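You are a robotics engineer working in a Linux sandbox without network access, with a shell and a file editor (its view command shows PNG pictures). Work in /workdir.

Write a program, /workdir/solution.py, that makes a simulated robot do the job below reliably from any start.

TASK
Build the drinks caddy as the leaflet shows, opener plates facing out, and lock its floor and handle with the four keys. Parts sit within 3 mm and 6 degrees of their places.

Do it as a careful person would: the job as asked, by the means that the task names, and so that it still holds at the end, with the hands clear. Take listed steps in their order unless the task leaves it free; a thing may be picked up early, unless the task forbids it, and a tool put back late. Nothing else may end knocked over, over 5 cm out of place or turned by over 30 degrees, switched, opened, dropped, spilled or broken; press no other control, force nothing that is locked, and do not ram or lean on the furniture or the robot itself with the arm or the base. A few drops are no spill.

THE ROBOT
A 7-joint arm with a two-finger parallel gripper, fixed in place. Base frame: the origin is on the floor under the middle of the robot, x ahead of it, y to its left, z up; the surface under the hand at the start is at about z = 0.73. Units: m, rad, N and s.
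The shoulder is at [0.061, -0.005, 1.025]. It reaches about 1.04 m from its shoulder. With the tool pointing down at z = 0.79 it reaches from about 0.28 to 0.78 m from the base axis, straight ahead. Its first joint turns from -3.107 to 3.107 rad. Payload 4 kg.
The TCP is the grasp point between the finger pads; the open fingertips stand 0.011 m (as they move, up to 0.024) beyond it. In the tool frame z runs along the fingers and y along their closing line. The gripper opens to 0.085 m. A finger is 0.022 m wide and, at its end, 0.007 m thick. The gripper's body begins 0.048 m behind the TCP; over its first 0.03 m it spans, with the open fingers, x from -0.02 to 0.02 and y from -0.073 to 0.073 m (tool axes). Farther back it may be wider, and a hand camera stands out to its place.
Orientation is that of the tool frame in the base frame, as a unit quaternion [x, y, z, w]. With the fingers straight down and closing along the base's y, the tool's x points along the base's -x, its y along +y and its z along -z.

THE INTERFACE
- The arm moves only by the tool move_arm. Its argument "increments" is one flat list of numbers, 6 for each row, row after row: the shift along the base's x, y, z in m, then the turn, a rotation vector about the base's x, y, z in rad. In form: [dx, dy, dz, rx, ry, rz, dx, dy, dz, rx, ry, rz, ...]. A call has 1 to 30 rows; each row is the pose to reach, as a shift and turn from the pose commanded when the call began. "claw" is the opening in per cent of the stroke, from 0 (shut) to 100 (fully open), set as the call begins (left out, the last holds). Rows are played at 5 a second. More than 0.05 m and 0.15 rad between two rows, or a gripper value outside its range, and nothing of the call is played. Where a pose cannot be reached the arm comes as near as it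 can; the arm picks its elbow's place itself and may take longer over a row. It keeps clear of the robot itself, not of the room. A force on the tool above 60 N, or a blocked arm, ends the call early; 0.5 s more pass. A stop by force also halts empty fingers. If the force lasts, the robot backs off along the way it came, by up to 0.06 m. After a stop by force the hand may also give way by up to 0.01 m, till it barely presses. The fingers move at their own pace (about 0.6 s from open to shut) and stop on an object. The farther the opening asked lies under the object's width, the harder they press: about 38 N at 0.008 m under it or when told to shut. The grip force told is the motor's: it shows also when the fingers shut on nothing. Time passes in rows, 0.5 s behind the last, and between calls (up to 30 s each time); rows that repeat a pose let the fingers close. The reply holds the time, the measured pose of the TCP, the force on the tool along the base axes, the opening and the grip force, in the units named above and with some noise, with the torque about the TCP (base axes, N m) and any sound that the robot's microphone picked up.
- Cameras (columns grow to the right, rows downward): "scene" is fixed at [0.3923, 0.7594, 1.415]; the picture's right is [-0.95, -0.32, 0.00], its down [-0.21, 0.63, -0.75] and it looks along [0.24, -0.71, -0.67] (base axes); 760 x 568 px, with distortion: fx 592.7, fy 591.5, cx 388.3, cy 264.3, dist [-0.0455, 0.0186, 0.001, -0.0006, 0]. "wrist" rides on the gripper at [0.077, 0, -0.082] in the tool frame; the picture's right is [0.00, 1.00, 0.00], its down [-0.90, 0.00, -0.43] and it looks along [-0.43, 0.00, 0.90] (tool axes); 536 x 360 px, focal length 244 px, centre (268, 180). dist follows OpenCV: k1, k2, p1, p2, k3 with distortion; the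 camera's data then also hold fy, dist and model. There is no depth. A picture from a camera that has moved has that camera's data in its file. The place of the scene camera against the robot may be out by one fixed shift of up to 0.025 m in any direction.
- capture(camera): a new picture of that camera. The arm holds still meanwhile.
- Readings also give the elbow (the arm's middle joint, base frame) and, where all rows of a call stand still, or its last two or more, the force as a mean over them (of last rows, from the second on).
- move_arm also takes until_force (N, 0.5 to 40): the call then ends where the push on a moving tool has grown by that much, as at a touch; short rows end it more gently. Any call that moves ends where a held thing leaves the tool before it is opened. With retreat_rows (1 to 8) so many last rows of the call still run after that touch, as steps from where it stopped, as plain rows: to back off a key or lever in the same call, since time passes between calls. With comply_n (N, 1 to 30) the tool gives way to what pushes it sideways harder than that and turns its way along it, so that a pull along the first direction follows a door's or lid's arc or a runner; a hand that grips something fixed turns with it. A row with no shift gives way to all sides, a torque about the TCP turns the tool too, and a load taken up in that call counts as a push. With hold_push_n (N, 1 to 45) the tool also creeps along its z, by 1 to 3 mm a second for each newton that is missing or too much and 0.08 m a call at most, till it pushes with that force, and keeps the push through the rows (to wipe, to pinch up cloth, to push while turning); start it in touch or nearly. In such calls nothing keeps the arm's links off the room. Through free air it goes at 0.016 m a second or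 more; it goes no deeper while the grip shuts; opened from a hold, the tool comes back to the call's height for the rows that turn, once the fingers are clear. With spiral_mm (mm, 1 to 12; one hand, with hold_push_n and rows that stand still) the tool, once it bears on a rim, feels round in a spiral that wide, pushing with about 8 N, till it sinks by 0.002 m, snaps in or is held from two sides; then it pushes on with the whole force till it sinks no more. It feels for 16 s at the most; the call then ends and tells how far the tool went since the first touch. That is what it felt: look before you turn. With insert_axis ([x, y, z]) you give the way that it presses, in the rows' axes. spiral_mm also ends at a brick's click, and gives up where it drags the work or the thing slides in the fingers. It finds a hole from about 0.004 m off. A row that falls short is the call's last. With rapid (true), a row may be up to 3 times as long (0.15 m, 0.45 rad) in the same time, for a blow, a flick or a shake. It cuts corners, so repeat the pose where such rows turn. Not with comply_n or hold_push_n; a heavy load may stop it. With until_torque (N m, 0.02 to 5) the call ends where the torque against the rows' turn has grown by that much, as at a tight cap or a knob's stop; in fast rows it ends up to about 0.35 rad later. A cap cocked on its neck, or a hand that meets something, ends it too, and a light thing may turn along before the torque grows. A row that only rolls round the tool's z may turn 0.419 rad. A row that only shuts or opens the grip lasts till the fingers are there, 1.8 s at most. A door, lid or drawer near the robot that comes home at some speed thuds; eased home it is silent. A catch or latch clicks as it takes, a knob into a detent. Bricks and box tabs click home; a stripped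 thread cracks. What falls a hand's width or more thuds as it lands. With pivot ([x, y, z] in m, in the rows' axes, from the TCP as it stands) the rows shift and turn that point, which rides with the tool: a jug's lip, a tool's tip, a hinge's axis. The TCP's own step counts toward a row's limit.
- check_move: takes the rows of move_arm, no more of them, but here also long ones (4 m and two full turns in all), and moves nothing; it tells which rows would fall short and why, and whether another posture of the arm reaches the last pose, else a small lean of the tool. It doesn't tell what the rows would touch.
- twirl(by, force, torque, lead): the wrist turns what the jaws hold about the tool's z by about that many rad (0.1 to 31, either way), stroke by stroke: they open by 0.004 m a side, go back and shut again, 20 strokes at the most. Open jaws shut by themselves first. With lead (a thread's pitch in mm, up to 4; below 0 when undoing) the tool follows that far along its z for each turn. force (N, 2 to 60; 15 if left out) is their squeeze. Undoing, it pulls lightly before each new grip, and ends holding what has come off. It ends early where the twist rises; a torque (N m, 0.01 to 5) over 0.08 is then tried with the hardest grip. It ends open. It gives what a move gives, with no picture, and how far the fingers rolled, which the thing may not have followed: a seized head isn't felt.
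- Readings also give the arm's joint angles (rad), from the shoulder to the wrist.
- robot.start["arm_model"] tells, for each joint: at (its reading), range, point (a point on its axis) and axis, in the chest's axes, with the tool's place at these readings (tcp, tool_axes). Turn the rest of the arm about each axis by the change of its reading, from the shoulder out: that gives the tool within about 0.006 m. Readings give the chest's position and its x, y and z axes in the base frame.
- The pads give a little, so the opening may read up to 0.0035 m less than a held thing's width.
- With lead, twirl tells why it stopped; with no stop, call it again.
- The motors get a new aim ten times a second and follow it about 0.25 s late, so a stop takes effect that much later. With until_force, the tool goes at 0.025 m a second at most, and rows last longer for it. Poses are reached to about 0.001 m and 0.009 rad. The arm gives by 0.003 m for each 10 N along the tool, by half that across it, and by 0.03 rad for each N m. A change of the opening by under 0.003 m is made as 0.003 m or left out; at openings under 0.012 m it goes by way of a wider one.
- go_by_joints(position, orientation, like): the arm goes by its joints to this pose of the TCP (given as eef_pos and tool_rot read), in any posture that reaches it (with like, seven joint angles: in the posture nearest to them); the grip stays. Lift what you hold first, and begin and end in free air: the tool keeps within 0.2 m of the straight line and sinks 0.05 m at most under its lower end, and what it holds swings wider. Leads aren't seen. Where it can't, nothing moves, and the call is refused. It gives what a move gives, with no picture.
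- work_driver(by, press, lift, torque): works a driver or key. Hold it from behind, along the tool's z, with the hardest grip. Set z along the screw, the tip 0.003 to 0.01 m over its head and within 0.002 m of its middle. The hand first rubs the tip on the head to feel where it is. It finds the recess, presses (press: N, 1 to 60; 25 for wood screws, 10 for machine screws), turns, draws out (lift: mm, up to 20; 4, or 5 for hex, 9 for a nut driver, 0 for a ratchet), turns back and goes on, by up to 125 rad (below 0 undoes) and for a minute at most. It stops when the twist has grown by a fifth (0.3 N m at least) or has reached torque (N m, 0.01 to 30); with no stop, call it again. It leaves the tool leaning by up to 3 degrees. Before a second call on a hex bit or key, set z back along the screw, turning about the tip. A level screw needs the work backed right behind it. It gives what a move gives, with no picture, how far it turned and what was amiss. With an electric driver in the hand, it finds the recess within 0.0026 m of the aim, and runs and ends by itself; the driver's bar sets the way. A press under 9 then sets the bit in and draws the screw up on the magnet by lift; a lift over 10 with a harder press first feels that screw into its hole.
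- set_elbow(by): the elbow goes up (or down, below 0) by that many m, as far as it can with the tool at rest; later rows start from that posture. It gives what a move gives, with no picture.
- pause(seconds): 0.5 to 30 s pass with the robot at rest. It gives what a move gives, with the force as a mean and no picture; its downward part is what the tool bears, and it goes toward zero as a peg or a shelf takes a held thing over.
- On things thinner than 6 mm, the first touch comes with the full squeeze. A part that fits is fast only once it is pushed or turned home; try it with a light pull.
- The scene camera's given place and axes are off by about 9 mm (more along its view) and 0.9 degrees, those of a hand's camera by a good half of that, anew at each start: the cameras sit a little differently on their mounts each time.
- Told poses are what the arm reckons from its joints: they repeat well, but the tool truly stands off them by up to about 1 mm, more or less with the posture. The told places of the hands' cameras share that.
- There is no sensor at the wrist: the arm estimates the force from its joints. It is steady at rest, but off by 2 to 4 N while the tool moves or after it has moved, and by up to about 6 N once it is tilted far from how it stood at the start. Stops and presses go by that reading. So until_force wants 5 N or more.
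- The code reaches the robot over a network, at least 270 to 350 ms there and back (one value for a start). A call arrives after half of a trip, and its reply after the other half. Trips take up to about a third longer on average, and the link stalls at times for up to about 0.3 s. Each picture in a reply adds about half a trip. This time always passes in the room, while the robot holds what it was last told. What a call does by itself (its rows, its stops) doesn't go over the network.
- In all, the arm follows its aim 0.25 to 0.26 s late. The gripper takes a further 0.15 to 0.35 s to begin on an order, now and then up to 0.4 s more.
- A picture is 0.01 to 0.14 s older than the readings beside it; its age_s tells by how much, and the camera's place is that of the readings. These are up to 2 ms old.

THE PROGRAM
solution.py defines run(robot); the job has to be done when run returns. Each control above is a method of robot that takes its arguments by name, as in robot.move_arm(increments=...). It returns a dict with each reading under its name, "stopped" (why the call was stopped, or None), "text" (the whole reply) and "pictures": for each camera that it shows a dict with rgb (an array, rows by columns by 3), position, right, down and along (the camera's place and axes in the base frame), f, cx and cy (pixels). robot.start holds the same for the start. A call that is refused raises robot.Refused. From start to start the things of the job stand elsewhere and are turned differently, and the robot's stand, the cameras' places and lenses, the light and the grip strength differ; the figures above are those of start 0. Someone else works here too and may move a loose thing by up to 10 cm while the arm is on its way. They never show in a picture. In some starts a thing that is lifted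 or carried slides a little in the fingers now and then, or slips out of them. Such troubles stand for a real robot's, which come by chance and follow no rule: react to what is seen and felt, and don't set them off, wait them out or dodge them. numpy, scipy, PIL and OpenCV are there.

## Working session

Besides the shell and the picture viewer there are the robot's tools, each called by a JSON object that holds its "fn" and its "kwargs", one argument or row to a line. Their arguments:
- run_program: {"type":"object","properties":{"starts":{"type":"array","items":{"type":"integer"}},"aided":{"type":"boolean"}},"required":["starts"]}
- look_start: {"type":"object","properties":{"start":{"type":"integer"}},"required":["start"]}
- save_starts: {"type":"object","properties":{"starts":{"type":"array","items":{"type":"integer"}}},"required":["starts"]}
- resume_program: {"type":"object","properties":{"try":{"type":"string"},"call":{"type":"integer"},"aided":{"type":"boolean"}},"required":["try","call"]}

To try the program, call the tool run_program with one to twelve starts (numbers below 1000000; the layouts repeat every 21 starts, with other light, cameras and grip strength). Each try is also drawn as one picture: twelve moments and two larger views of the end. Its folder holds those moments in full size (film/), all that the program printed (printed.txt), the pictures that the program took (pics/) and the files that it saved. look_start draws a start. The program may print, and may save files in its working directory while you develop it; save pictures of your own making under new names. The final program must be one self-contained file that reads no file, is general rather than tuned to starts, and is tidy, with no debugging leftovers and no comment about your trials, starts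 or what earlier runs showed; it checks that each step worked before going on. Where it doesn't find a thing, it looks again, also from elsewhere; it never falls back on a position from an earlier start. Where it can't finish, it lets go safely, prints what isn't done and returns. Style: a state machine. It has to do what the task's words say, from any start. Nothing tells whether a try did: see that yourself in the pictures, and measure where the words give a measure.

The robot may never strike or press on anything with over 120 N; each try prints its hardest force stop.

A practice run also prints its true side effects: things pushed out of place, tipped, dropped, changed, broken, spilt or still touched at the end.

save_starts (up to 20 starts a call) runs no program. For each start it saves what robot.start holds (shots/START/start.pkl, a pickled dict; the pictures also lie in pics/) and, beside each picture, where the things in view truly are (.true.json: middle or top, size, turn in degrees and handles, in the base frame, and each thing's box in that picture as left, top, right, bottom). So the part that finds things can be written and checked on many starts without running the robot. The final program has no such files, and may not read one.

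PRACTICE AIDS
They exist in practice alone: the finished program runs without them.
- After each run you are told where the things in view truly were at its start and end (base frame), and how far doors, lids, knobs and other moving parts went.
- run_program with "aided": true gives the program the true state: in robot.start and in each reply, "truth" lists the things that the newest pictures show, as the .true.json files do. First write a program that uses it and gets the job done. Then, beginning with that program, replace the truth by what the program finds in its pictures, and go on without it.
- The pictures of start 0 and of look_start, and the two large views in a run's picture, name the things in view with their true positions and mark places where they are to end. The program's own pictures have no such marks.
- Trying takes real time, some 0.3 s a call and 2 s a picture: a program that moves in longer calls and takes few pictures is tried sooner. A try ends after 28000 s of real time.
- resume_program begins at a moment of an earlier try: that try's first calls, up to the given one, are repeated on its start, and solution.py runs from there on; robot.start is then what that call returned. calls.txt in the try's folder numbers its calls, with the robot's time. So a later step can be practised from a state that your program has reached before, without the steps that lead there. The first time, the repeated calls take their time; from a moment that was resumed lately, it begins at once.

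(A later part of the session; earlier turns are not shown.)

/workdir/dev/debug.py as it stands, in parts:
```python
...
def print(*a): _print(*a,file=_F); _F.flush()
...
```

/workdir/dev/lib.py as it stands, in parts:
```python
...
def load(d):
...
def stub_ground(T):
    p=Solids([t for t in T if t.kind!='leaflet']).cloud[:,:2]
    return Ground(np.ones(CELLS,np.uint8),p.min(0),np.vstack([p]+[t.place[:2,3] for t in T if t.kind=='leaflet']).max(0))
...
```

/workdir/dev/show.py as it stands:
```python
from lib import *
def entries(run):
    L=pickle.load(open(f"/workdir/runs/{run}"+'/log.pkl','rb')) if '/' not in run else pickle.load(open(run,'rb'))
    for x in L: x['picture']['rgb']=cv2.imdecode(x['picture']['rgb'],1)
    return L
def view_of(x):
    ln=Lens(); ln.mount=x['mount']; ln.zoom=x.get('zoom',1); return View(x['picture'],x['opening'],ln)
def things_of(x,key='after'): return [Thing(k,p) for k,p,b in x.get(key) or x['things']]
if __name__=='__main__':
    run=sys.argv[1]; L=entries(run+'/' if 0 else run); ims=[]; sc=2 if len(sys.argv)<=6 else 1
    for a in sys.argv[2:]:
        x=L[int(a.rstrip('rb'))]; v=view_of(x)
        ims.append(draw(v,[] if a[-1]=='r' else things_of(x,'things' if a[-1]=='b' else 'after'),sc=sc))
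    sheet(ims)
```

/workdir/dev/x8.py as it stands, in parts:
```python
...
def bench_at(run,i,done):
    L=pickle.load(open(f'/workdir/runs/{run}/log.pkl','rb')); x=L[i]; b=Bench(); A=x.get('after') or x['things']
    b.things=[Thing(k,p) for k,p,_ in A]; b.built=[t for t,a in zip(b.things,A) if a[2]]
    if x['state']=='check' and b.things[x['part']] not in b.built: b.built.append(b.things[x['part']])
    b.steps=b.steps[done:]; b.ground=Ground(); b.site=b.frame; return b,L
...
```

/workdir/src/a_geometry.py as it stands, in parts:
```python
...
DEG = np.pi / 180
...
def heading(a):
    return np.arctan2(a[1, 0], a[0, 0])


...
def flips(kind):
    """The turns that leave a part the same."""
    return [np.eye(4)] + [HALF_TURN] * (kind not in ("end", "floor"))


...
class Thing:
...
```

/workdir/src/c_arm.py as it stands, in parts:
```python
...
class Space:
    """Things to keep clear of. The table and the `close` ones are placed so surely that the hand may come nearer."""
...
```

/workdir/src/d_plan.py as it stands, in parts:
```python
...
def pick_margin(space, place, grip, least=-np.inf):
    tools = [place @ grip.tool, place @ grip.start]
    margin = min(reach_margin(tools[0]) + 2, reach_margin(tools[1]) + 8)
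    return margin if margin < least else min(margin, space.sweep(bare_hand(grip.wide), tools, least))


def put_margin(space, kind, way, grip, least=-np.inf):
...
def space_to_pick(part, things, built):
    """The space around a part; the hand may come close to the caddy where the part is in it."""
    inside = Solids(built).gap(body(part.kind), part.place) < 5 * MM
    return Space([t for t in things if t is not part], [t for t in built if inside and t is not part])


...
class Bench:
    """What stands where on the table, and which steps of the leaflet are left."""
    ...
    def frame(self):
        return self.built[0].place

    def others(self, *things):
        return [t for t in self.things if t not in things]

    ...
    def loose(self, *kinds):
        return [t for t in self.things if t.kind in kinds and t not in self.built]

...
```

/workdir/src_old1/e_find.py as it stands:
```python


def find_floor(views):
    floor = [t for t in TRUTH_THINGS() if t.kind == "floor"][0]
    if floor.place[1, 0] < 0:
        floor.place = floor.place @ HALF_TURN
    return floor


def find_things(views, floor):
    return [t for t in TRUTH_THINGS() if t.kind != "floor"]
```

```bash
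cd /workdir && cat src/e_find.py
```

```text
# ---------------------------------------------------------------- finding things

CELL = 2 * MM
CORNER, CELLS = np.array([0.2, -0.55]), (420, 660)
STOCK = {"leaflet": 1, "rack": 2, "end": 2, "side": 2, "cross divider": 1, "short divider": 1, "handle": 1, "key block": 1, "key": 4}
FIXTURES, DARK = ("leaflet", "rack", "key block"), ("key", "cross divider")
SURE, CERTAIN = 0.55, 0.78
TUMBLES = np.diag([MM] * 3 + [DEG / 2] * 3)
SLIDES = TUMBLES[[0, 1, 5]]


def ramp(value, low, high):
    return np.clip((value - low) / (high - low), 0, 1)


def tones(rgb):
    """Warmth (red against blue), ruddiness (red and blue against green) and brightness of colours."""
    return np.log(rgb + 6) @ np.array([[1, 1, 1 / 3], [0, -2, 1 / 3], [-1, 1, 1 / 3]], np.float32)


def middle(thing):
    cloud = body(thing.kind).cloud
    return apply(thing.place, (cloud.min(0) + cloud.max(0)) / 2)


def spread(places, count, room):
    """The first of some places, passing over those within `room` millimetres and degrees of an earlier one."""
    taken = []
    for place in places:
        if len(taken) < count and all(max(apart(place, other)) > room for other in taken):
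            taken.append(place)
    return taken


def silhouette(view, clouds, grow):
    """The pixels that some convex clouds of points cover, and those within `grow` of them."""
    mask = np.zeros(view.rgb.shape[:2], np.uint8)
    for points in clouds:
        points = points[apply(inv(view.camera), points)[:, 2] > 4 * MM]
        if len(points) > 2:
            cv2.fillConvexPoly(mask, cv2.convexHull(np.rint(view.project(points)).astype(np.int32)), 1)
    return cv2.dilate(mask, np.ones((2 * grow + 1,) * 2, np.uint8)) > 0


@lru_cache(maxsize=None)
def stencil(kind, rest, height, yaw):
    """Weights that favour a thing's section at some height, and an empty ring around it."""
    solids = Solids([Thing(kind, spin(z=yaw) @ RESTS[kind][rest])])
    half = int(np.abs(solids.cloud[:, :2]).max() / CELL) + 9
    grid = np.mgrid[-half:half + 1, -half:half + 1].transpose(1, 2, 0) * CELL
    points = np.dstack([grid, np.full(grid.shape[:2], height)])
    outside = np.min([(points @ planes[:, :3].T - planes[:, 3]).max(2) for planes in solids.planes], 0) / MM
    inner = ramp(outside, 0.5, -1.5) * (outside > -25)
    ring = ramp(cv2.distanceTransform((outside > 0).astype(np.uint8), cv2.DIST_L2, 5), 1, 2.5) * (outside < 12)
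    return (inner / inner.sum() - ring / ring.sum()).astype(np.float32)


class Survey:
    """Pictures from several places. A thing's section at some height must have its colour in all of them."""

    def __init__(self, views, things=(), ground=None):
        self.views, self.astray = views, ground.astray if ground else 0
        self.clear = [~silhouette(view, view.blinds.points, 7) for view in views]
        colours = [tones(view.rgb) for view in views]
        solids, points = Solids(things), np.mgrid[0.36:0.7:0.01, -0.15:0.45:0.01, TABLE:TABLE:1j].reshape(3, -1).T
        ground = np.vstack([view.read(view.project(points)[None], colour)[0][view.sees(points, solids)]
                            for view, colour in zip(views, colours)])
        table = np.median(ground, 0)
        for width in (0.15, 0.08, 0.04, 0.03):
            table = np.median(ground[np.abs(ground - table)[:, :2].max(1) < width], 0)
        self.tones = [colour - table.astype(np.float32) for colour in colours]

    def likeness(self, kind):
        """For each picture, how well each pixel's colour suits a kind of thing."""
        maps = []
        for view, tone in zip(self.views, self.tones):
            warmth, ruddiness, brightness = np.moveaxis(tone, 2, 0)
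            warm, pale = ramp(warmth, 0.07, 0.2), np.maximum(ramp(brightness, 0.22, 0.34), ramp(view.rgb[..., 1], 228, 244))
            if kind == "table":
                maps.append(ramp(np.abs(tone[..., :2]).max(2), 0.1, 0.05) * ramp(np.abs(brightness), 0.55, 0.4))
            elif kind == "leaflet":
                maps.append(np.maximum(np.maximum(pale, ramp(brightness, 0.1, 0.25) * ramp(warmth, 0.02, 0.07)), warm / 2))
            elif kind in DARK:
                maps.append(warm * ramp(ruddiness, -0.07, -0.01) * (1 - pale))
            else:
                maps.append(np.maximum(warm, pale))
        return maps

    def evidence(self, kind, known, aloft=False):
        """The same, with NaN where the hand or a known thing is in the way.

        Flat things do not hide what lies `aloft`: it shows against racks by its hue, and against pale wood by half."""
        dull = [t for t in known if aloft and t.kind in ("rack", "key block")]
        pale = [t for t in known if aloft and t.kind in ("floor", "handle") and t.place[2, 3] < TABLE + 0.02]
        clouds = [Solids(things).points for things in (dull, pale, [t for t in known if t not in dull + pale])]
        images = []
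        for view, clear, tone, like in zip(self.views, self.clear, self.tones, self.likeness(kind)):
            on_dull, on_pale, hidden = (silhouette(view, points, 2) for points in clouds)
            like = np.where(on_dull, like * ramp(np.abs(cv2.blur(tone[..., 1], (3, 3))), 0.03, 0.06), like)
            like = np.where(on_pale & (kind not in DARK), np.minimum(like, 0.5), like)
            images.append(np.where(clear & ~hidden, like, np.nan).astype(np.float32))
        return images

    def layers(self, images, height):
        """The pictures laid on a level plane; what they do not show is NaN."""
        corners = np.array([(0, 0), (0, 100), (100, 100), (100, 0)], np.float32) + 200
        points = np.c_[CORNER + corners[:, ::-1] * CELL, np.full(4, TABLE + height)]
        out = []
        for view, image in zip(self.views, images):
            local = apply(inv(view.camera), points)
            focal = view.focal * view.lens.zoom
            plane = np.linalg.lstsq(np.c_[corners, np.ones(4)], np.c_[local[:, :2] * focal + local[:, 2:] * view.centre, local[:, 2]], rcond=None)[0].T
            layer = cv2.warpPerspective(image, plane, CELLS[::-1], flags=cv2.INTER_LINEAR | cv2.WARP_INVERSE_MAP, borderValue=np.nan)
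            rows, columns = np.ogrid[:CELLS[0], :CELLS[1]]
            out.append(np.where(plane[2, 0] * columns + plane[2, 1] * rows + plane[2, 2] > 0.02, layer, np.nan))
        return np.array(out)

    def candidates(self, kind, rest, known, count, base=0.0):
        """The best places for a thing, each with the share of its section that the pictures bear out."""
        images = self.evidence(kind, known, base > 0.02)
        top = apply(RESTS[kind][rest], body(kind).cloud)[:, 2].max()
        heights = np.array([0.5, 0.75] if top > 0.1 else [0.35, 0.85] if top > 0.03 else [0.75]) * top
        hulls = []
        for height in heights:
            layers = self.layers(images, base + height)
            seen = np.isfinite(layers).sum(0)
            least = np.take_along_axis(np.sort(layers, 0), seen[None] // 7, 0)[0]
            hulls.append((np.nan_to_num(least) * np.minimum(0.5 + 0.2 * seen, 1)).astype(np.float32))
        yaws = np.arange(0, 360 if rest else 180, 15 if kind == "key" else 5)
        scores = np.array([sum(cv2.filter2D(hull, -1, stencil(kind, rest, height, yaw)) for hull, height in zip(hulls, heights))
                           for yaw in yaws]) / len(heights)
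        best, found = scores.max(0) - np.float32(0.4) * self.astray, []
        for _ in range(count):
            cell = np.unravel_index(best.argmax(), best.shape)
            place = on_table(*(CORNER + np.array(cell) * CELL), yaws[scores[:, cell[0], cell[1]].argmax()] * DEG)
            for flip in [np.eye(4)] + [HALF_TURN] * (rest in (1, 2)):
                found.append((best[cell], pose((0, 0, base)) @ place @ flip @ RESTS[kind][rest]))
            cv2.circle(best, (int(cell[1]), int(cell[0])), 8, -1.0, -1)
        return found

    def outlines(self, group, seeds, known, steps=SLIDES, room=85):
        """Places near some seeds, the best first, at which a group of things covers the most pixels of its colour."""
        gains = [cv2.resize(np.nan_to_num(2 * image - 1), None, fx=1 / 3, fy=1 / 3, interpolation=cv2.INTER_AREA)
                 for image in self.evidence(group[0].kind, known, steps is TUMBLES)]
        corners = [points[ConvexHull(points).vertices] for points in Solids(group).points]
        cloud, cuts = np.vstack(corners), np.cumsum([len(c) for c in corners])[:-1]

        def gain(place):
            total, points = 0.0, apply(place, cloud)
            for view, image in zip(self.views, gains):
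                mask = np.zeros(image.shape, np.uint8)
                for pixels in np.split(np.clip((view.project(points) - 1) * 16 / 3, -1e5, 1e5).astype(np.int32), cuts):
                    cv2.fillConvexPoly(mask, cv2.convexHull(pixels), 1, shift=4)
                total += np.vdot(image, mask)
            return total

        def climb(place, sizes):
            best = gain(place)
            for step in [from_step(step * sense * size) for size in sizes for step in steps for sense in (1, -1)]:
                while (value := gain(place @ step)) > best:
                    best, place = value, place @ step
            return best, place

        tries = [climb(seed, (24, 12, 12)) for seed in spread(sorted(seeds, key=gain, reverse=True), 40, room)]
        for place in spread([place for _, place in sorted(tries, key=lambda t: -t[0])], 16, room * 0.7):
            yield climb(place, (6, 6, 3, 3, 1.5))[1]

    def agreement(self, thing, others):
        """How much better a thing's colour fills its outline than the ring around that."""
        sums = np.array([[1.4, 2.0], [0.0, 2.0]])
        clouds = Solids([thing]).points
        for view, image in zip(self.views, self.evidence(thing.kind, others, np.vstack(clouds)[:, 2].min() > TABLE + 0.02)):
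            inner, ring = silhouette(view, clouds, 0), silhouette(view, clouds, 5) & ~silhouette(view, clouds, 2)
            decided = np.abs(2 * image - 1)
            sums += [[np.nansum((image * decided)[part]), np.nansum(decided[part])] for part in (inner, ring)]
        return sums[0, 0] / sums[0, 1] - sums[1, 0] / sums[1, 1]

    def verdict(self, thing, fit, others):
        """How sure a fitted thing is, from 0 to 1; its place must not be that of another."""
        taken = any(np.linalg.norm(middle(thing) - middle(other)) < 9 * MM for other in others)
        return 0.0 if taken else (fit.score + self.agreement(thing, others)) / 2

    def rate(self, thing, others, yaws=(0,)):
        """Fits a thing where it rests, and gives the verdict on it."""
        fit = fit_on_table(self.views, [thing], others, [(0, 0, 0, 0, 0, yaw) for yaw in yaws])
        fit.adopt()
        return self.verdict(thing, fit, others)

    def tone_at(self, points, others):
        """The median tone at some points, in the pictures that show them; NaN if none does."""
        solids = Solids(others)
        seen = np.vstack([view.read(view.project(points)[None], tone)[0][view.sees(points, solids)]
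                          for view, tone in zip(self.views, self.tones)])
        return np.median(seen, 0) if len(seen) > 5 else np.full(3, np.nan)

    def face_out(self, end, others):
        """Turns an end's pose round if the grey opener plate is on the other face."""
        plate = np.mgrid[11.5:11.5:1j, -12:13:4, 120:147:4].reshape(3, -1).T * MM
        wood = np.mgrid[9.5:9.5:1j, -30:31:60, 104:147:3].reshape(3, -1).T * MM
        greyness = [np.subtract(*(self.tone_at(apply(end.place @ flip, points), others + [end])[0] for points in (wood, plate)))
                    for flip in (np.eye(4), HALF_TURN)]
        print("      plate", np.round(greyness, 2))
        if np.argmax(np.nan_to_num(greyness, nan=0.2)):
            end.place = end.place @ HALF_TURN

    def find_part(self, kind, known):
        """A part in a rack, in any rest on the table or on top of something flat, or leaning on other things."""
        slot = RACK_SLOTS.get(kind.split()[-1])
        places = [(0.0, t.place @ slot) for t in known if t.kind == "rack" and slot is not None]
        best, seeds = (0.0, None), []
        for base in (0, 24 * MM):
            for rest in range(len(RESTS[kind])):
                found = self.candidates(kind, rest, known, 2, base)
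                places += [(0.04 * (rest > 0), place) for score, place in found if score > 0.35]
                seeds += found
            for doubt, place in places:
                thing = Thing(kind, place)
                rating = self.rate(thing, known, (0, -14, 14) if kind == "key" else (0,)) - doubt
                print("      try", kind, round(rating, 2), place[:3, 3], place[2, :3])
                best = max(best, (rating, thing), key=lambda b: b[0])
            if best[0] > (SURE if kind == "key" else CERTAIN):
                break
            places = []
        if kind != "key" and (best[0] < CERTAIN or is_fallen(best[1])):
            best = max(best, self.find_leaning(kind, [place for _, place in seeds], known), key=lambda b: b[0])
        if best[0] < SURE:
            return []
        if kind == "end":
            self.face_out(best[1], known)
        return [best[1]]

    def find_leaning(self, kind, places, known):
        """The rating and the pose of a part that lies in any way near one of some places."""
        centre, others = pose(middle(Thing(kind, np.eye(4)))), Solids(known)
        tips = [(0, 0)] + [(size * x, size * y) for size in (20, 45) for x, y in ((1, 0), (-1, 0), (0, 1), (0, -1))]
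        seeds = [stepped(place @ centre, np.r_[0, 0, 0.01, place[:3, 1] * a * DEG + place[:3, 2] * b * DEG]) for place in places for a, b in tips]
        best = (0.0, None)
        for frame in self.outlines([Thing(kind, inv(centre))], seeds, known, TUMBLES, 15):
            thing = Thing(kind, frame @ inv(centre))
            for search in ({0: 8, 4: 6, 5: 6}, {1: 6, 2: 6, 3: 4}, {0: 4, 4: 3, 5: 3}):
                fit = Fit(self.views, [thing], others, thing.place @ centre, [3] * 6, search)
                thing = fit.moved()[0]
            sunk = max(TABLE - Solids([thing]).cloud[:, 2].min(), -others.gap(body(kind), thing.place)) / MM
            rating = self.verdict(thing, fit, known) - 0.06 - 0.3 * ramp(sunk, 3, 15)
            print("      try", kind, round(rating, 2), round(fit.score, 2), fit.count, round(sunk), thing.place[:3, 3], thing.place[2, :3])
            best = max(best, (rating, thing), key=lambda b: b[0])
        return best

    def find_group(self, group, seeds, known, enough):
        """A tall group of things on the table, given in its own frame, as it stands near one of some seeds."""
        for place in self.outlines(group, seeds, known):
            fit = fit_on_table(self.views, [Thing(t.kind, place @ t.place) for t in group], known)
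            if fit.score > enough and fit.count > 100:
                fit.adopt()
                return fit.things
        return []

    def find_leaflet(self, known):
        seeds = [on_table(x, y, 0) for x in np.arange(0.5, 1, 0.05) for y in np.arange(-0.3, 0.61, 0.1)]
        leaflet = Thing("leaflet", np.eye(4))
        leaflet.place = next(self.outlines([leaflet], seeds, known))
        return [leaflet] if self.rate(leaflet, known) > SURE - 0.15 else []

    def find_rack(self, known):
        """A full rack; its divider is told by colour, and the end's outer face by the grey opener plate."""
        full = [Thing(kind, shift(52) @ RACK_SLOTS[kind.split()[-1]]) for kind in ("end", "side", "short divider")]
        full.append(Thing("rack", shift(52)))
        likely = [place[:2, 3] for _, place in self.candidates("end", 0, known, 12, 8 * MM)]
        for spots in (likely, np.mgrid[0.42:0.85:0.06, -0.35:0.62:0.06].reshape(2, -1).T):
            group = self.find_group(full, [on_table(x, y, yaw * DEG) for x, y in spots for yaw in range(0, 360, 30)], known, 0.7)
            if group:
                break
        else:
            return []
        end, _, divider, _ = group
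        face = np.mgrid[0:0:1j, -55:56:10, 30:45:7].reshape(3, -1).T * MM
        if self.tone_at(apply(divider.place, face), known + group[:2])[1] > 0.08:
            group[2] = Thing("cross divider", divider.place)
        self.face_out(end, known + group[1:])
        return group

    def find_caddy(self, built, known):
        """Moves the caddy's parts to where the pictures show them; returns whether they do."""
        fit, frame = fit_on_table(self.views, built, known), built[0].place
        if fit.score > SURE:
            fit.adopt()
            return True
        if len(built) == 1:
            floor = Thing("floor", self.candidates("floor", 0, known, 1)[0][1])
            floor.place = min((floor.place, floor.place @ HALF_TURN), key=lambda p: apart(p, frame)[1])
            found = [floor] if self.rate(floor, known) > SURE else []
        else:
            seeds = [frame @ shift(x, y) for x in range(-100, 101, 25) for y in range(-100, 101, 25)]
            found = self.find_group([Thing(t.kind, inv(frame) @ t.place) for t in built], seeds, known, SURE)
        for thing, moved in zip(built, found):
            thing.place = moved.place
        return bool(found)

    def ground(self, things):
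        """The table top between and just around the things on it, as far as the pictures show nothing else there."""
        layers = self.layers(self.evidence("table", things), 0.0)
        grey = (np.nansum(layers, 0) >= 0.5 * np.isfinite(layers).sum(0)).astype(np.uint8)
        points = Solids(things).cloud
        near, far = (next(t.place[0, 3] for t in things if t.kind == kind) for kind in ("key block", "leaflet"))
        return Ground(cv2.erode(cv2.medianBlur(grey, 9), np.ones((11, 11), np.uint8)),
                      (near - 0.052, points[:, 1].min() - 0.04), (far, points[:, 1].max() + 0.04))


class Ground:
    """Where things may be put down, and the cells that are `astray`: too far off for a part to get there."""

    def __init__(self, cells, low, high):
        self.cells, self.low, self.high = cells, np.maximum(low, CORNER), np.minimum(high, CORNER + np.subtract(CELLS, 1) * CELL)
        self.spots = np.mgrid[low[0]:high[0]:0.02, low[1]:high[1]:0.02].reshape(2, -1).T
        points = CORNER + np.indices(CELLS).transpose(1, 2, 0) * CELL
        beyond = ((points < self.low - (0.05, 0.15)) | (points > self.high + (0.05, 0.15))).any(2)
        self.astray = beyond | (cv2.dilate(cells, np.ones((21, 21), np.uint8)) == 0)

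    def bare(self, kind, place):
        points = apply(place, body(kind).cloud)[:, :2]
        inside = (points > self.low).all() and (points < self.high).all()
        return inside and self.cells[tuple(np.rint((points - CORNER) / CELL).astype(int).T)].all()


def find_floor(views):
    """The floor, with its x toward the robot's left."""
    score, place = Survey(views).candidates("floor", 0, [], 1)[0]
    if score < 0.74:
        raise Trouble("the floor is not to be seen")
    return Thing("floor", place)


def take_stock(bench, views, held):
    """Searches for the things that are missing, and for those that are not in their places; returns the things found anew.

    A thing that is not seen, where a new one covers its place, is taken to be still there."""
    survey, anew = Survey(views, bench.others(*held), bench.ground), []

    def is_short(kind):
        return sum(t.kind == kind for t in bench.things) < STOCK[kind]

    def search():
        for kind in STOCK:
            finder = {"leaflet": survey.find_leaflet, "rack": survey.find_rack}.get(kind, partial(survey.find_part, kind))
            while is_short(kind) and (found := finder(bench.others(*held))):
                bench.things += found
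                anew.extend(found)

    search()
    if not survey.find_caddy(bench.built, bench.others(*bench.built, *held)):
        raise Trouble("the caddy is not to be seen")
    lost = []
    for thing in bench.others(*bench.built, *held, *anew):
        fit = fit_on_table(views, [thing], bench.others(thing, *held))
        if fit.score > 0.72:
            fit.adopt()
        elif thing.kind not in FIXTURES and fit.count > 20:
            bench.things.remove(thing)
            lost.append(thing)
    if lost:
        search()
    for thing in lost:
        if is_short(thing.kind) and Solids(anew).gap(body(thing.kind), thing.place) < 15 * MM:
            bench.things.append(thing)
    for kind in filter(is_short, STOCK):
        raise Trouble(f"the {kind} is not to be seen")
    bench.ground = bench.ground or survey.ground(bench.things)
    return anew
```

```bash
cd /workdir/dev && cat > k15.py <<'E'
from lib import *
from show import entries
def bench_at(run,i=-1):
    L=pickle.load(open(f'/workdir/runs/{run}/log.pkl','rb')); x=L[i]
    B=Bench(); T=[(Thing(k,p),b) for k,p,b in x.get('after') or x['things']]
    B.things=[t for t,b in T]; B.built=[t for t,b in T if b]; B.built.sort(key=lambda t:t.kind!='floor'); B.ground=stub_ground(B.things)
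    return B,L
if __name__=='__main__':
  for run,done in (('034_start310',1),('034_start317',1),('034_start315',2)):
    B,L=bench_at(run); B.steps=B.steps[done:]; B.site=B.frame
    print(run)
    for t in B.things: print('   ',t.kind,t.place[:3,3].round(3).tolist(),round(heading(t.place)/DEG),t in B.built, t.place[2,:3])
    seats=B.steps[0]; kind=seats[0].kind
    for part in B.loose(kind):
        putting = Space([t for t in B.things if t is not part], [t for t in B.built if t is not part]); picking=space_to_pick(part,B.things,B.built)
        for seat in seats:
            way=[B.frame@p for p in seat.way]
            print('  ',part.place[:2,3],'put',np.array([put_margin(putting,kind,way,g) for g in seat.grips]),'pick',np.array([max(pick_margin(picking,part.place@f,g) for f in flips(kind)) for g in seat.grips]))
            for o in B.others(part,*B.built):
                m=max(put_margin(Space([o]),kind,way,g) for g in seat.grips)
                if m<5: print('       in the way',o.kind,o.place[:2,3],round(m,1))
E
OMP_NUM_THREADS=1 python k15.py
```

```text
034_start310
    floor [0.518, 0.046, 0.73] 90 True [0. 0. 1.]
    leaflet [0.697, -0.011, 0.73] -6 False [-0.  0.  1.]
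    end [0.518, 0.123, 0.73] 90 True [0. 0. 1.]
    side [0.595, 0.385, 0.738] 85 False [0. 0. 1.]
    cross divider [0.6, 0.437, 0.738] 85 False [0. 0. 1.]
    rack [0.595, 0.381, 0.73] 85 False [0. 0. 1.]
    end [0.575, -0.166, 0.738] 69 False [0. 0. 1.]
    side [0.555, -0.219, 0.738] -111 False [0. 0. 1.]
    short divider [0.536, -0.267, 0.738] -111 False [0. 0. 1.]
    rack [0.557, -0.215, 0.73] -111 False [0. 0. 1.]
    handle [0.635, 0.136, 0.73] 90 False [0. 0. 1.]
    key block [0.367, 0.071, 0.73] 90 False [0. 0. 1.]
    key [0.411, 0.239, 0.73] 57 False [0. 0. 1.]
    key [0.451, -0.14, 0.73] 30 False [0. 0. 1.]
    key [0.395, -0.103, 0.73] 76 False [0. 0. 1.]
    key [0.396, -0.222, 0.73] 27 False [0. 0. 1.]
   [ 0.58 -0.17] put [ 15.    15.    15.    15.   -21.51 -21.9  -22.21 -21.01] pick [-19.78 -20.09 -20.34 -19.39  15.    15.    15.    15.  ]
   [ 0.58 -0.17] put [ 15.    15.    15.    15.   -23.87 -24.   -24.09 -23.7 ] pick [-19.78 -20.09 -20.34 -19.39  15.    15.    15.    15.  ]
034_start317
    floor [0.609, 0.078, 0.73] 99 True [0. 0. 1.]
    leaflet [0.79, 0.114, 0.73] -1 False [-0.  0.  1.]
    end [0.597, 0.154, 0.73] 99 True [0. 0. 1.]
    side [0.638, 0.37, 0.738] 65 False [0. 0. 1.]
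    cross divider [0.66, 0.417, 0.738] 66 False [0. 0. 1.]
    rack [0.637, 0.366, 0.73] 65 False [0. 0. 1.]
    end [0.714, -0.186, 0.738] 76 False [0. 0. 1.]
    side [0.7, -0.24, 0.738] -105 False [0. 0. 1.]
    short divider [0.687, -0.29, 0.738] -105 False [0. 0. 1.]
    rack [0.701, -0.236, 0.73] -104 False [0. 0. 1.]
    key block [0.468, 0.07, 0.73] 90 False [0. 0. 1.]
    key [0.716, 0.261, 0.73] 91 False [0. 0. 1.]
    key [0.515, 0.26, 0.73] 72 False [0. 0. 1.]
    key [0.502, -0.144, 0.73] 119 False [0. 0. 1.]
    key [0.624, -0.114, 0.73] 68 False [0. 0. 1.]
    handle [0.556, -0.222, 0.73] 90 False [0. 0. 1.]
   [ 0.71 -0.19] put [ 15.    15.    15.    15.   -16.27 -17.09 -17.75 -15.27] pick [-21.6  -48.5  -96.88 -21.47   3.86  15.    15.   -48.5 ]
   [ 0.71 -0.19] put [ 15.    15.    15.    15.   -19.9  -20.37 -20.75 -19.31] pick [-21.6  -48.5  -96.88 -21.47   3.86  15.    15.   -48.5 ]
034_start315
    floor [0.646, 0.119, 0.73] 80 True [0. 0. 1.]
    leaflet [0.87, 0.199, 0.73] -2 False [-0.  0.  1.]
    end [0.659, 0.195, 0.73] 80 True [0. 0. 1.]
    side [0.622, 0.402, 0.738] 53 False [0. 0. 1.]
    cross divider [0.653, 0.443, 0.738] 53 False [0. 0. 1.]
    rack [0.62, 0.399, 0.73] 53 False [0. 0. 1.]
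    end [0.632, 0.043, 0.73] -100 True [0. 0. 1.]
    side [0.648, -0.183, 0.738] -115 False [0. 0. 1.]
    short divider [0.626, -0.23, 0.738] -115 False [0. 0. 1.]
    rack [0.65, -0.18, 0.73] -115 False [0. 0. 1.]
    handle [0.486, -0.148, 0.73] 90 False [0. 0. 1.]
    key block [0.517, 0.12, 0.73] 90 False [0. 0. 1.]
    key [0.744, -0.049, 0.73] 85 False [0. 0. 1.]
    key [0.538, -0.084, 0.73] 93 False [0. 0. 1.]
    key [0.547, -0.148, 0.73] 29 False [0. 0. 1.]
    key [0.516, -0.002, 0.73] 122 False [0. 0. 1.]
   [ 0.74 -0.05] put [-12.59  -3.23 -24.92] pick [14.27 15.    6.16]
       in the way leaflet [0.87 0.2 ] -3.2
       in the way side [0.62 0.4 ] -3.2
       in the way cross divider [0.65 0.44] -3.2
       in the way rack [0.62 0.4 ] -3.2
       in the way side [ 0.65 -0.18] -3.2
       in the way short divider [ 0.63 -0.23] -3.2
       in the way rack [ 0.65 -0.18] -3.2
       in the way handle [ 0.49 -0.15] -3.2
       in the way key block [0.52 0.12] -3.2
       in the way key [ 0.54 -0.08] -3.2
       in the way key [ 0.55 -0.15] -3.2
       in the way key [ 0.52 -0.  ] -3.2
   [ 0.54 -0.08] put [-12.59  -3.23 -24.92] pick [11.77 11.8  10.68]
       in the way leaflet [0.87 0.2 ] -3.2
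       in the way side [0.62 0.4 ] -3.2
       in the way cross divider [0.65 0.44] -3.2
       in the way rack [0.62 0.4 ] -3.2
       in the way side [ 0.65 -0.18] -3.2
       in the way short divider [ 0.63 -0.23] -3.2
       in the way rack [ 0.65 -0.18] -3.2
       in the way handle [ 0.49 -0.15] -3.2
       in the way key block [0.52 0.12] -3.2
       in the way key [ 0.74 -0.05] -3.2
       in the way key [ 0.55 -0.15] -3.2
       in the way key [ 0.52 -0.  ] -3.2
   [ 0.55 -0.15] put [-12.59  -3.23 -24.92] pick [13.01 12.05 12.81]
       in the way leaflet [0.87 0.2 ] -3.2
       in the way side [0.62 0.4 ] -3.2
       in the way cross divider [0.65 0.44] -3.2
       in the way rack [0.62 0.4 ] -3.2
       in the way side [ 0.65 -0.18] -3.2
       in the way short divider [ 0.63 -0.23] -3.2
       in the way rack [ 0.65 -0.18] -3.2
       in the way handle [ 0.49 -0.15] -3.2
       in the way key block [0.52 0.12] -3.2
       in the way key [ 0.74 -0.05] -3.2
       in the way key [ 0.54 -0.08] -3.2
       in the way key [ 0.52 -0.  ] -3.2
   [ 0.52 -0.  ] put [-12.59  -3.23 -24.92] pick [6.14 6.08 6.57]
       in the way leaflet [0.87 0.2 ] -3.2
       in the way side [0.62 0.4 ] -3.2
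       in the way cross divider [0.65 0.44] -3.2
       in the way rack [0.62 0.4 ] -3.2
       in the way side [ 0.65 -0.18] -3.2
       in the way short divider [ 0.63 -0.23] -3.2
       in the way rack [ 0.65 -0.18] -3.2
       in the way handle [ 0.49 -0.15] -3.2
       in the way key block [0.52 0.12] -3.2
       in the way key [ 0.74 -0.05] -3.2
       in the way key [ 0.54 -0.08] -3.2
       in the way key [ 0.55 -0.15] -3.2
```

```bash
cd /workdir && for d in runs/034_*; do echo $d $(grep "plate" $d/dbg.txt | head -4); done; grep -n "^==\|truth floor\|refit floor" runs/034_start315/dbg.txt | cut -c1-200 | head -50; cat src/c_arm.py
```

```text
runs/034_start310 plate [ 0.44 -0.02] plate [0.15 0.16]
runs/034_start311 plate [ 0.48 -0.02] plate [ 0.18 -0.01]
runs/034_start312 plate [0.62 0.02] plate [nan -0.]
runs/034_start313 plate [ 0.48 -0.04] plate [ 0.08 -0. ]
runs/034_start314 plate [ 0.45 -0.02] plate [ 0.26 -0. ]
runs/034_start315 plate [ 0.54 -0.03] plate [ 0.23 -0.02]
runs/034_start316 plate [ 0.24 -0.01] plate [ 0.28 -0.02]
runs/034_start317 plate [ 0.43 -0.01] plate [ nan 0.32]
runs/034_start318 plate [ 0.4 -0.02] plate [ 0.37 -0.01]
runs/034_start319 plate [ 0.49 -0.03] plate [-0.02 -0.02]
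runs/034_start320 plate [ 0.57 -0.04] plate [0.43 0.3 ]
runs/034_start321 plate [ 0.58 -0.02] plate [ 0.22 -0.02]
76:== handle's spot on the table: handle at [0.803, 0.083, 0.73] merit 5.4 grip [ 0.    3.34 31.29] z [ 0.   -0.14 -0.99]
108:== key's spot on the table: key at [0.726, -0.037, 0.73] merit 8.2 grip [ 0.    0.   47.88] z [ 0. -0. -1.]
139:== key's spot on the table: key at [0.614, -0.017, 0.73] merit 5.7 grip [-7.38  0.   46.71] z [ 0.31 -0.   -0.95]
172:== floor's site: floor at [0.658, 0.154, 0.73] merit 8.5 grip [-98.     0.    29.13] z [ 0. -0. -1.]
178:    refit floor x1 score 0.98 n293 off [ 0.35  0.24  1.16 -0.   -0.    0.04]
188:    refit floor x1 score 0.98 n295 off [-0.15  0.44  1.12 -0.    0.    0.23]
190:== left end: end at [0.588, 0.357, 0.738] merit 8.3 grip [  0.    0.  189.4] z [-0. -0. -1.]
213:    refit floor x1 score 0.89 n281 off [-1.05 -1.1  -0.81 -0.01  0.   -0.01]
218:    refit floor x1 score 0.91 n294 off [-0.23 -0.28 -0.49 -0.01  0.    0.02]
224:    refit floor x1 score 0.88 n278 off [-0.43 -1.93 -0.21 -0.01  0.01 -1.65]
232:    refit floor x1 score 0.85 n236 off [-4.76 -2.21 -1.03 -0.01 -0.    0.1 ]
235:== right end: end at [0.673, -0.132, 0.738] merit 8.6 grip [ -0.    0.  189.4] z [ 0. -0. -1.]
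258:    refit floor x2 score 0.88 n392 off [ 0.69  0.49 -0.03  0.01  0.01 -0.35]
263:    refit floor x2 score 0.89 n319 off [-0.08 -0.17 -0.08  0.    0.    0.03]
269:    refit floor x2 score 0.91 n308 off [-0.41  1.15 -0.14  0.01  0.   -0.64]
277:    refit floor x2 score 0.95 n432 off [ 3.43 -0.13  0.53  0.01  0.04  0.02]


# ---------------------------------------------------------------- reach and free space

SHOULDER = np.array([0.061, 0.0, 1.025])
UPPER_ARM, FOREARM, WRIST, STRETCH = 0.4207, 0.3144, 0.3095, 0.727
DOWN = np.diag([1.0, -1.0, -1.0])


class Trouble(Exception):
    """A step did not go as planned."""


def raised(place, height):
    return shift(z=height) @ place


def wrist_offset(tool):
    return tool[:3, 3] - WRIST * tool[:3, 2] - SHOULDER


def attitude(tool):
    """The tool's lean from straight down, the bearing of the wrist, and the camera's bearing from that."""
    axis = np.cross([0, 0, -1], tool[:3, 2])
    slant = axis * np.arccos(np.clip(-tool[2, 2], -1, 1)) / max(np.linalg.norm(axis), 1e-9)
    offset = wrist_offset(tool)
    bearing = np.arctan2(offset[1], offset[0])
    return slant, bearing, wrap(heading(turn(-slant) @ tool[:3, :3]) - bearing)


def reach_margin(tool):
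    """How far a pose lies inside what the arm reaches with its elbow up, in millimetres or degrees."""
    offset = wrist_offset(tool)
    span = np.linalg.norm(offset)
    margin = min(STRETCH - span, span - 0.26) / MM
    if margin < 0:
        return margin
    along = offset / span
    up = np.array([0, 0, 1]) - along[2] * along
    foot = (UPPER_ARM ** 2 - FOREARM ** 2 + span ** 2) / (2 * span)
    elbow = foot * along + np.sqrt(UPPER_ARM ** 2 - foot ** 2) * up / np.linalg.norm(up)
    bend = np.arccos((offset - elbow) @ tool[:3, 2] / FOREARM) / DEG
    return min(margin, 116 - bend, 155 - abs(attitude(tool)[2]) / DEG)


def drawn_in(tool):
    """The same pose, moved level toward the robot if that is needed to reach it."""
    offset = wrist_offset(tool)
    level = np.linalg.norm(offset[:2])
    excess = max(level - np.sqrt(max((STRETCH - 0.008) ** 2 - offset[2] ** 2, 0.01)), 0)
    return pose(np.r_[-offset[:2] * excess / level, 0]) @ tool


def glide(a, b, length, angle):
    """Poses on the straight line from a to b; the camera never swings past the robot's side."""
    (slant_a, *twist_a), (slant_b, *twist_b) = attitude(a), attitude(b)
    start = np.r_[a[:3, 3], slant_a, sum(twist_a)]
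    change = np.r_[b[:3, 3], slant_b, sum(twist_b)] - start
    count = int(np.ceil(max(np.linalg.norm(change[:3]) / length, np.linalg.norm(change[3:]) / angle, 1)))
    steps = start + change * np.arange(1, count + 1)[:, None] / count
    return [pose(s[:3], turn(s[3:6]) @ turn([0, 0, s[6]]) @ DOWN) for s in steps]


@lru_cache(maxsize=None)
def bare_hand(opening):
    return Solids([Thing("hand", np.eye(4), hand_shape(opening))])


class Space:
    """Things to keep clear of. The table and the `close` ones are placed so surely that the hand may come nearer."""

    FAR, TRUST = 15.0, 4.0

    def __init__(self, things, close=()):
        self.far = Solids([t for t in things if t not in close])
        self.close = Solids(close)

    def gap(self, body, place):
        height = (np.min(body.cloud @ place[2, :3]) + place[2, 3] - TABLE) / MM
        return min(self.far.gap(body, place, self.FAR * MM) / MM,
                   self.close.gap(body, place, self.FAR * MM) / MM + self.TRUST,
                   np.interp(height, (-100, 0, 1.2, 10, 20), (-100, 0, 10, 12, 20)))

    def sweep(self, body, places, least=-np.inf):
        """The smallest gap (mm) of a body on straight lines through some places."""
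        smallest = self.gap(body, places[0])
        for a, b in zip(places, places[1:]):
            for place in between(a, b, 0.012, 0.08):
                if smallest < least:
                    return smallest
                smallest = min(smallest, self.gap(body, place))
        return smallest

    def route(self, bodies, start, end, sag=0):
        """The corners of a clear way from `start` to `end`: up, across and down if that can be.

        The way across leaves room for a held part to slide down by `sag` millimetres."""
        def gap(tool):
            return min(self.gap(body, tool) for body in bodies)

        def clear(a, b, need=12.0):
            return all(reach_margin(p) > -1 and gap(p) >= need for p in glide(a, b, 0.012, 0.08)[::-1])

        leaving, arriving = (min(gap(p) - 0.7, 6.0) for p in (start, end))
        near = np.linalg.norm(start[:2, 3] - end[:2, 3]) < 0.03
        if near and gap(start) > 0 and clear(start, end, min(leaving, arriving) if apart(start, end)[1] < 20 else 12):
            return [start, end]
        for slack in sorted({sag, 0}, reverse=True):
            for level in max(start[2, 3], end[2, 3]) + np.arange(0, 0.4, 0.02):
                up, over = (drawn_in(raised(p, (level - p[2, 3]) / MM)) for p in (start, end))
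                if (clear(end, over, arriving) and clear(start, up, leaving) and gap(up) > 9 and clear(up, over)
                        and (not slack or clear(raised(up, -slack), raised(over, -slack), 3))):
                    return [up, over, end]

        chance = np.random.default_rng(0)
        trees = [[[start]], [[end]]]
        for round_ in range(1500):
            side = round_ % 2
            path = trees[side][chance.integers(len(trees[side]))]
            step = chance.normal((0, 0, 0.04, 0, 0, 0), (0.05, 0.05, 0.04, 0.1, 0.1, 0.2)) * chance.uniform(0.3, 1.5)
            node = stepped(path[-1], step)
            if gap(node) < 12 or not clear(path[-1], node, 12.0 if len(path) > 1 else (leaving, arriving)[side]):
                continue
            trees[side].append(path + [node])
            for other in sorted(trees[1 - side][1:], key=lambda p: len(p) * 40 + apart(p[-1], node)[0])[:2]:
                if clear(node, other[-1]):
                    corners = path + [node] + other[::-1]
                    return (corners[::-1] if side else corners)[1:]
        raise Trouble("no clear way for the arm")


# ---------------------------------------------------------------- the arm

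class Arm:
    """`tool` is the measured pose and `aim` the commanded one, which is reckoned along."""

    def __init__(self, robot):
        self.robot, self.lens = robot, Lens()
        self._note(robot.start)
        self.aim = self.tool

    def _note(self, reply):
        self.tool = pose(reply["eef_pos"], Rotation.from_quat(reply["tool_rot"]).as_matrix())
        self.opening = reply["gripper_width"] / MM
        self.force = np.array(reply["contact_force"])
        self.joints, self.stopped = reply["joint angles"], reply["stopped"]

    def play(self, poses, **options):
        """Goes through the poses; returns False if something stopped the tool."""
        resting = self.force
        for first in range(0, len(poses), 30):
            batch = poses[first:first + 30]
            rows = np.concatenate([step_between(self.aim, p) for p in batch])
            self._note(self.robot.move_arm(increments=rows.tolist(), **options))
            distance, angle = apart(self.tool, batch[-1])
            guarded = "until_force" in options
            pressing = np.linalg.norm(self.force - resting) > options.get("until_force", 15) or (guarded and distance > 6)
            if self.stopped or (not pressing and (distance > 10 or angle > 3)):
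                self.aim = self.tool
                return False
            self.aim = stepped(batch[-1], (0.3 if distance < 2 else 0) * step_between(batch[-1], self.tool))
            if pressing and guarded:
                return False
        return True

    def move(self, target, pace=0.04):
        if not self.play(glide(self.aim, target, pace, 0.13)):
            raise Trouble(f"the arm did not get to its pose ({self.stopped})")

    def shifted(self, vector):
        return pose(vector) @ self.aim

    def settle(self, target, point=(0, 0, 0)):
        """Brings a point of the tool's frame exactly to where it lies at the target pose."""
        distance, angle = apart(self.tool, target)
        if distance > 5 or angle > 0.5:
            self.move(target, 0.02)
        goal = apply(target, point) - self.tool[:3, :3] @ point
        if np.linalg.norm(goal - self.tool[:3, 3]) > 0.4 * MM:
            self.move(self.shifted(goal - self.aim[:3, 3]))

    def feel(self, direction, marks, paces, force):
        """Goes slowly past marks (mm) along a direction; returns True if the tool met something."""
        distances = [0.0]
        for mark, pace in zip(marks, paces):
            count = int(np.ceil(abs(mark - distances[-1]) / pace))
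            distances += list(np.linspace(distances[-1], mark, count + 1)[1:])
        return not self.play([self.shifted(np.multiply(direction, d * MM)) for d in distances[1:]], until_force=force)

    def set_opening(self, opening):
        self._note(self.robot.move_arm(increments=[0.0] * 6, claw=float(np.clip(100 * opening / FULL_OPENING, 0, 100))))

    def is_wound(self):
        """Whether the first joint points so far from the wrist that it may run into its stop."""
        return abs(wrap(self.joints[0] - attitude(self.tool)[1])) > 1.4

    def raise_elbow(self):
        self._note(self.robot.set_elbow(by=0.4))

    def swing_to(self, target):
        """Goes by the joints into the elbow-up posture at a pose."""
        _, bearing, twist = attitude(target)
        self._note(self.robot.go_by_joints(
            position=target[:3, 3].tolist(), orientation=Rotation.from_matrix(target[:3, :3]).as_quat().tolist(),
            like=[float(bearing), 0.6, 0.0, 1.3, 0.0, 1.1, float(twist)]))
        self.aim = self.tool

    def look(self, held=()):
        view = View(self.robot.capture(camera="wrist")["pictures"]["wrist"], self.opening, self.lens, held)
        self.tool = view.tool
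        return view
```

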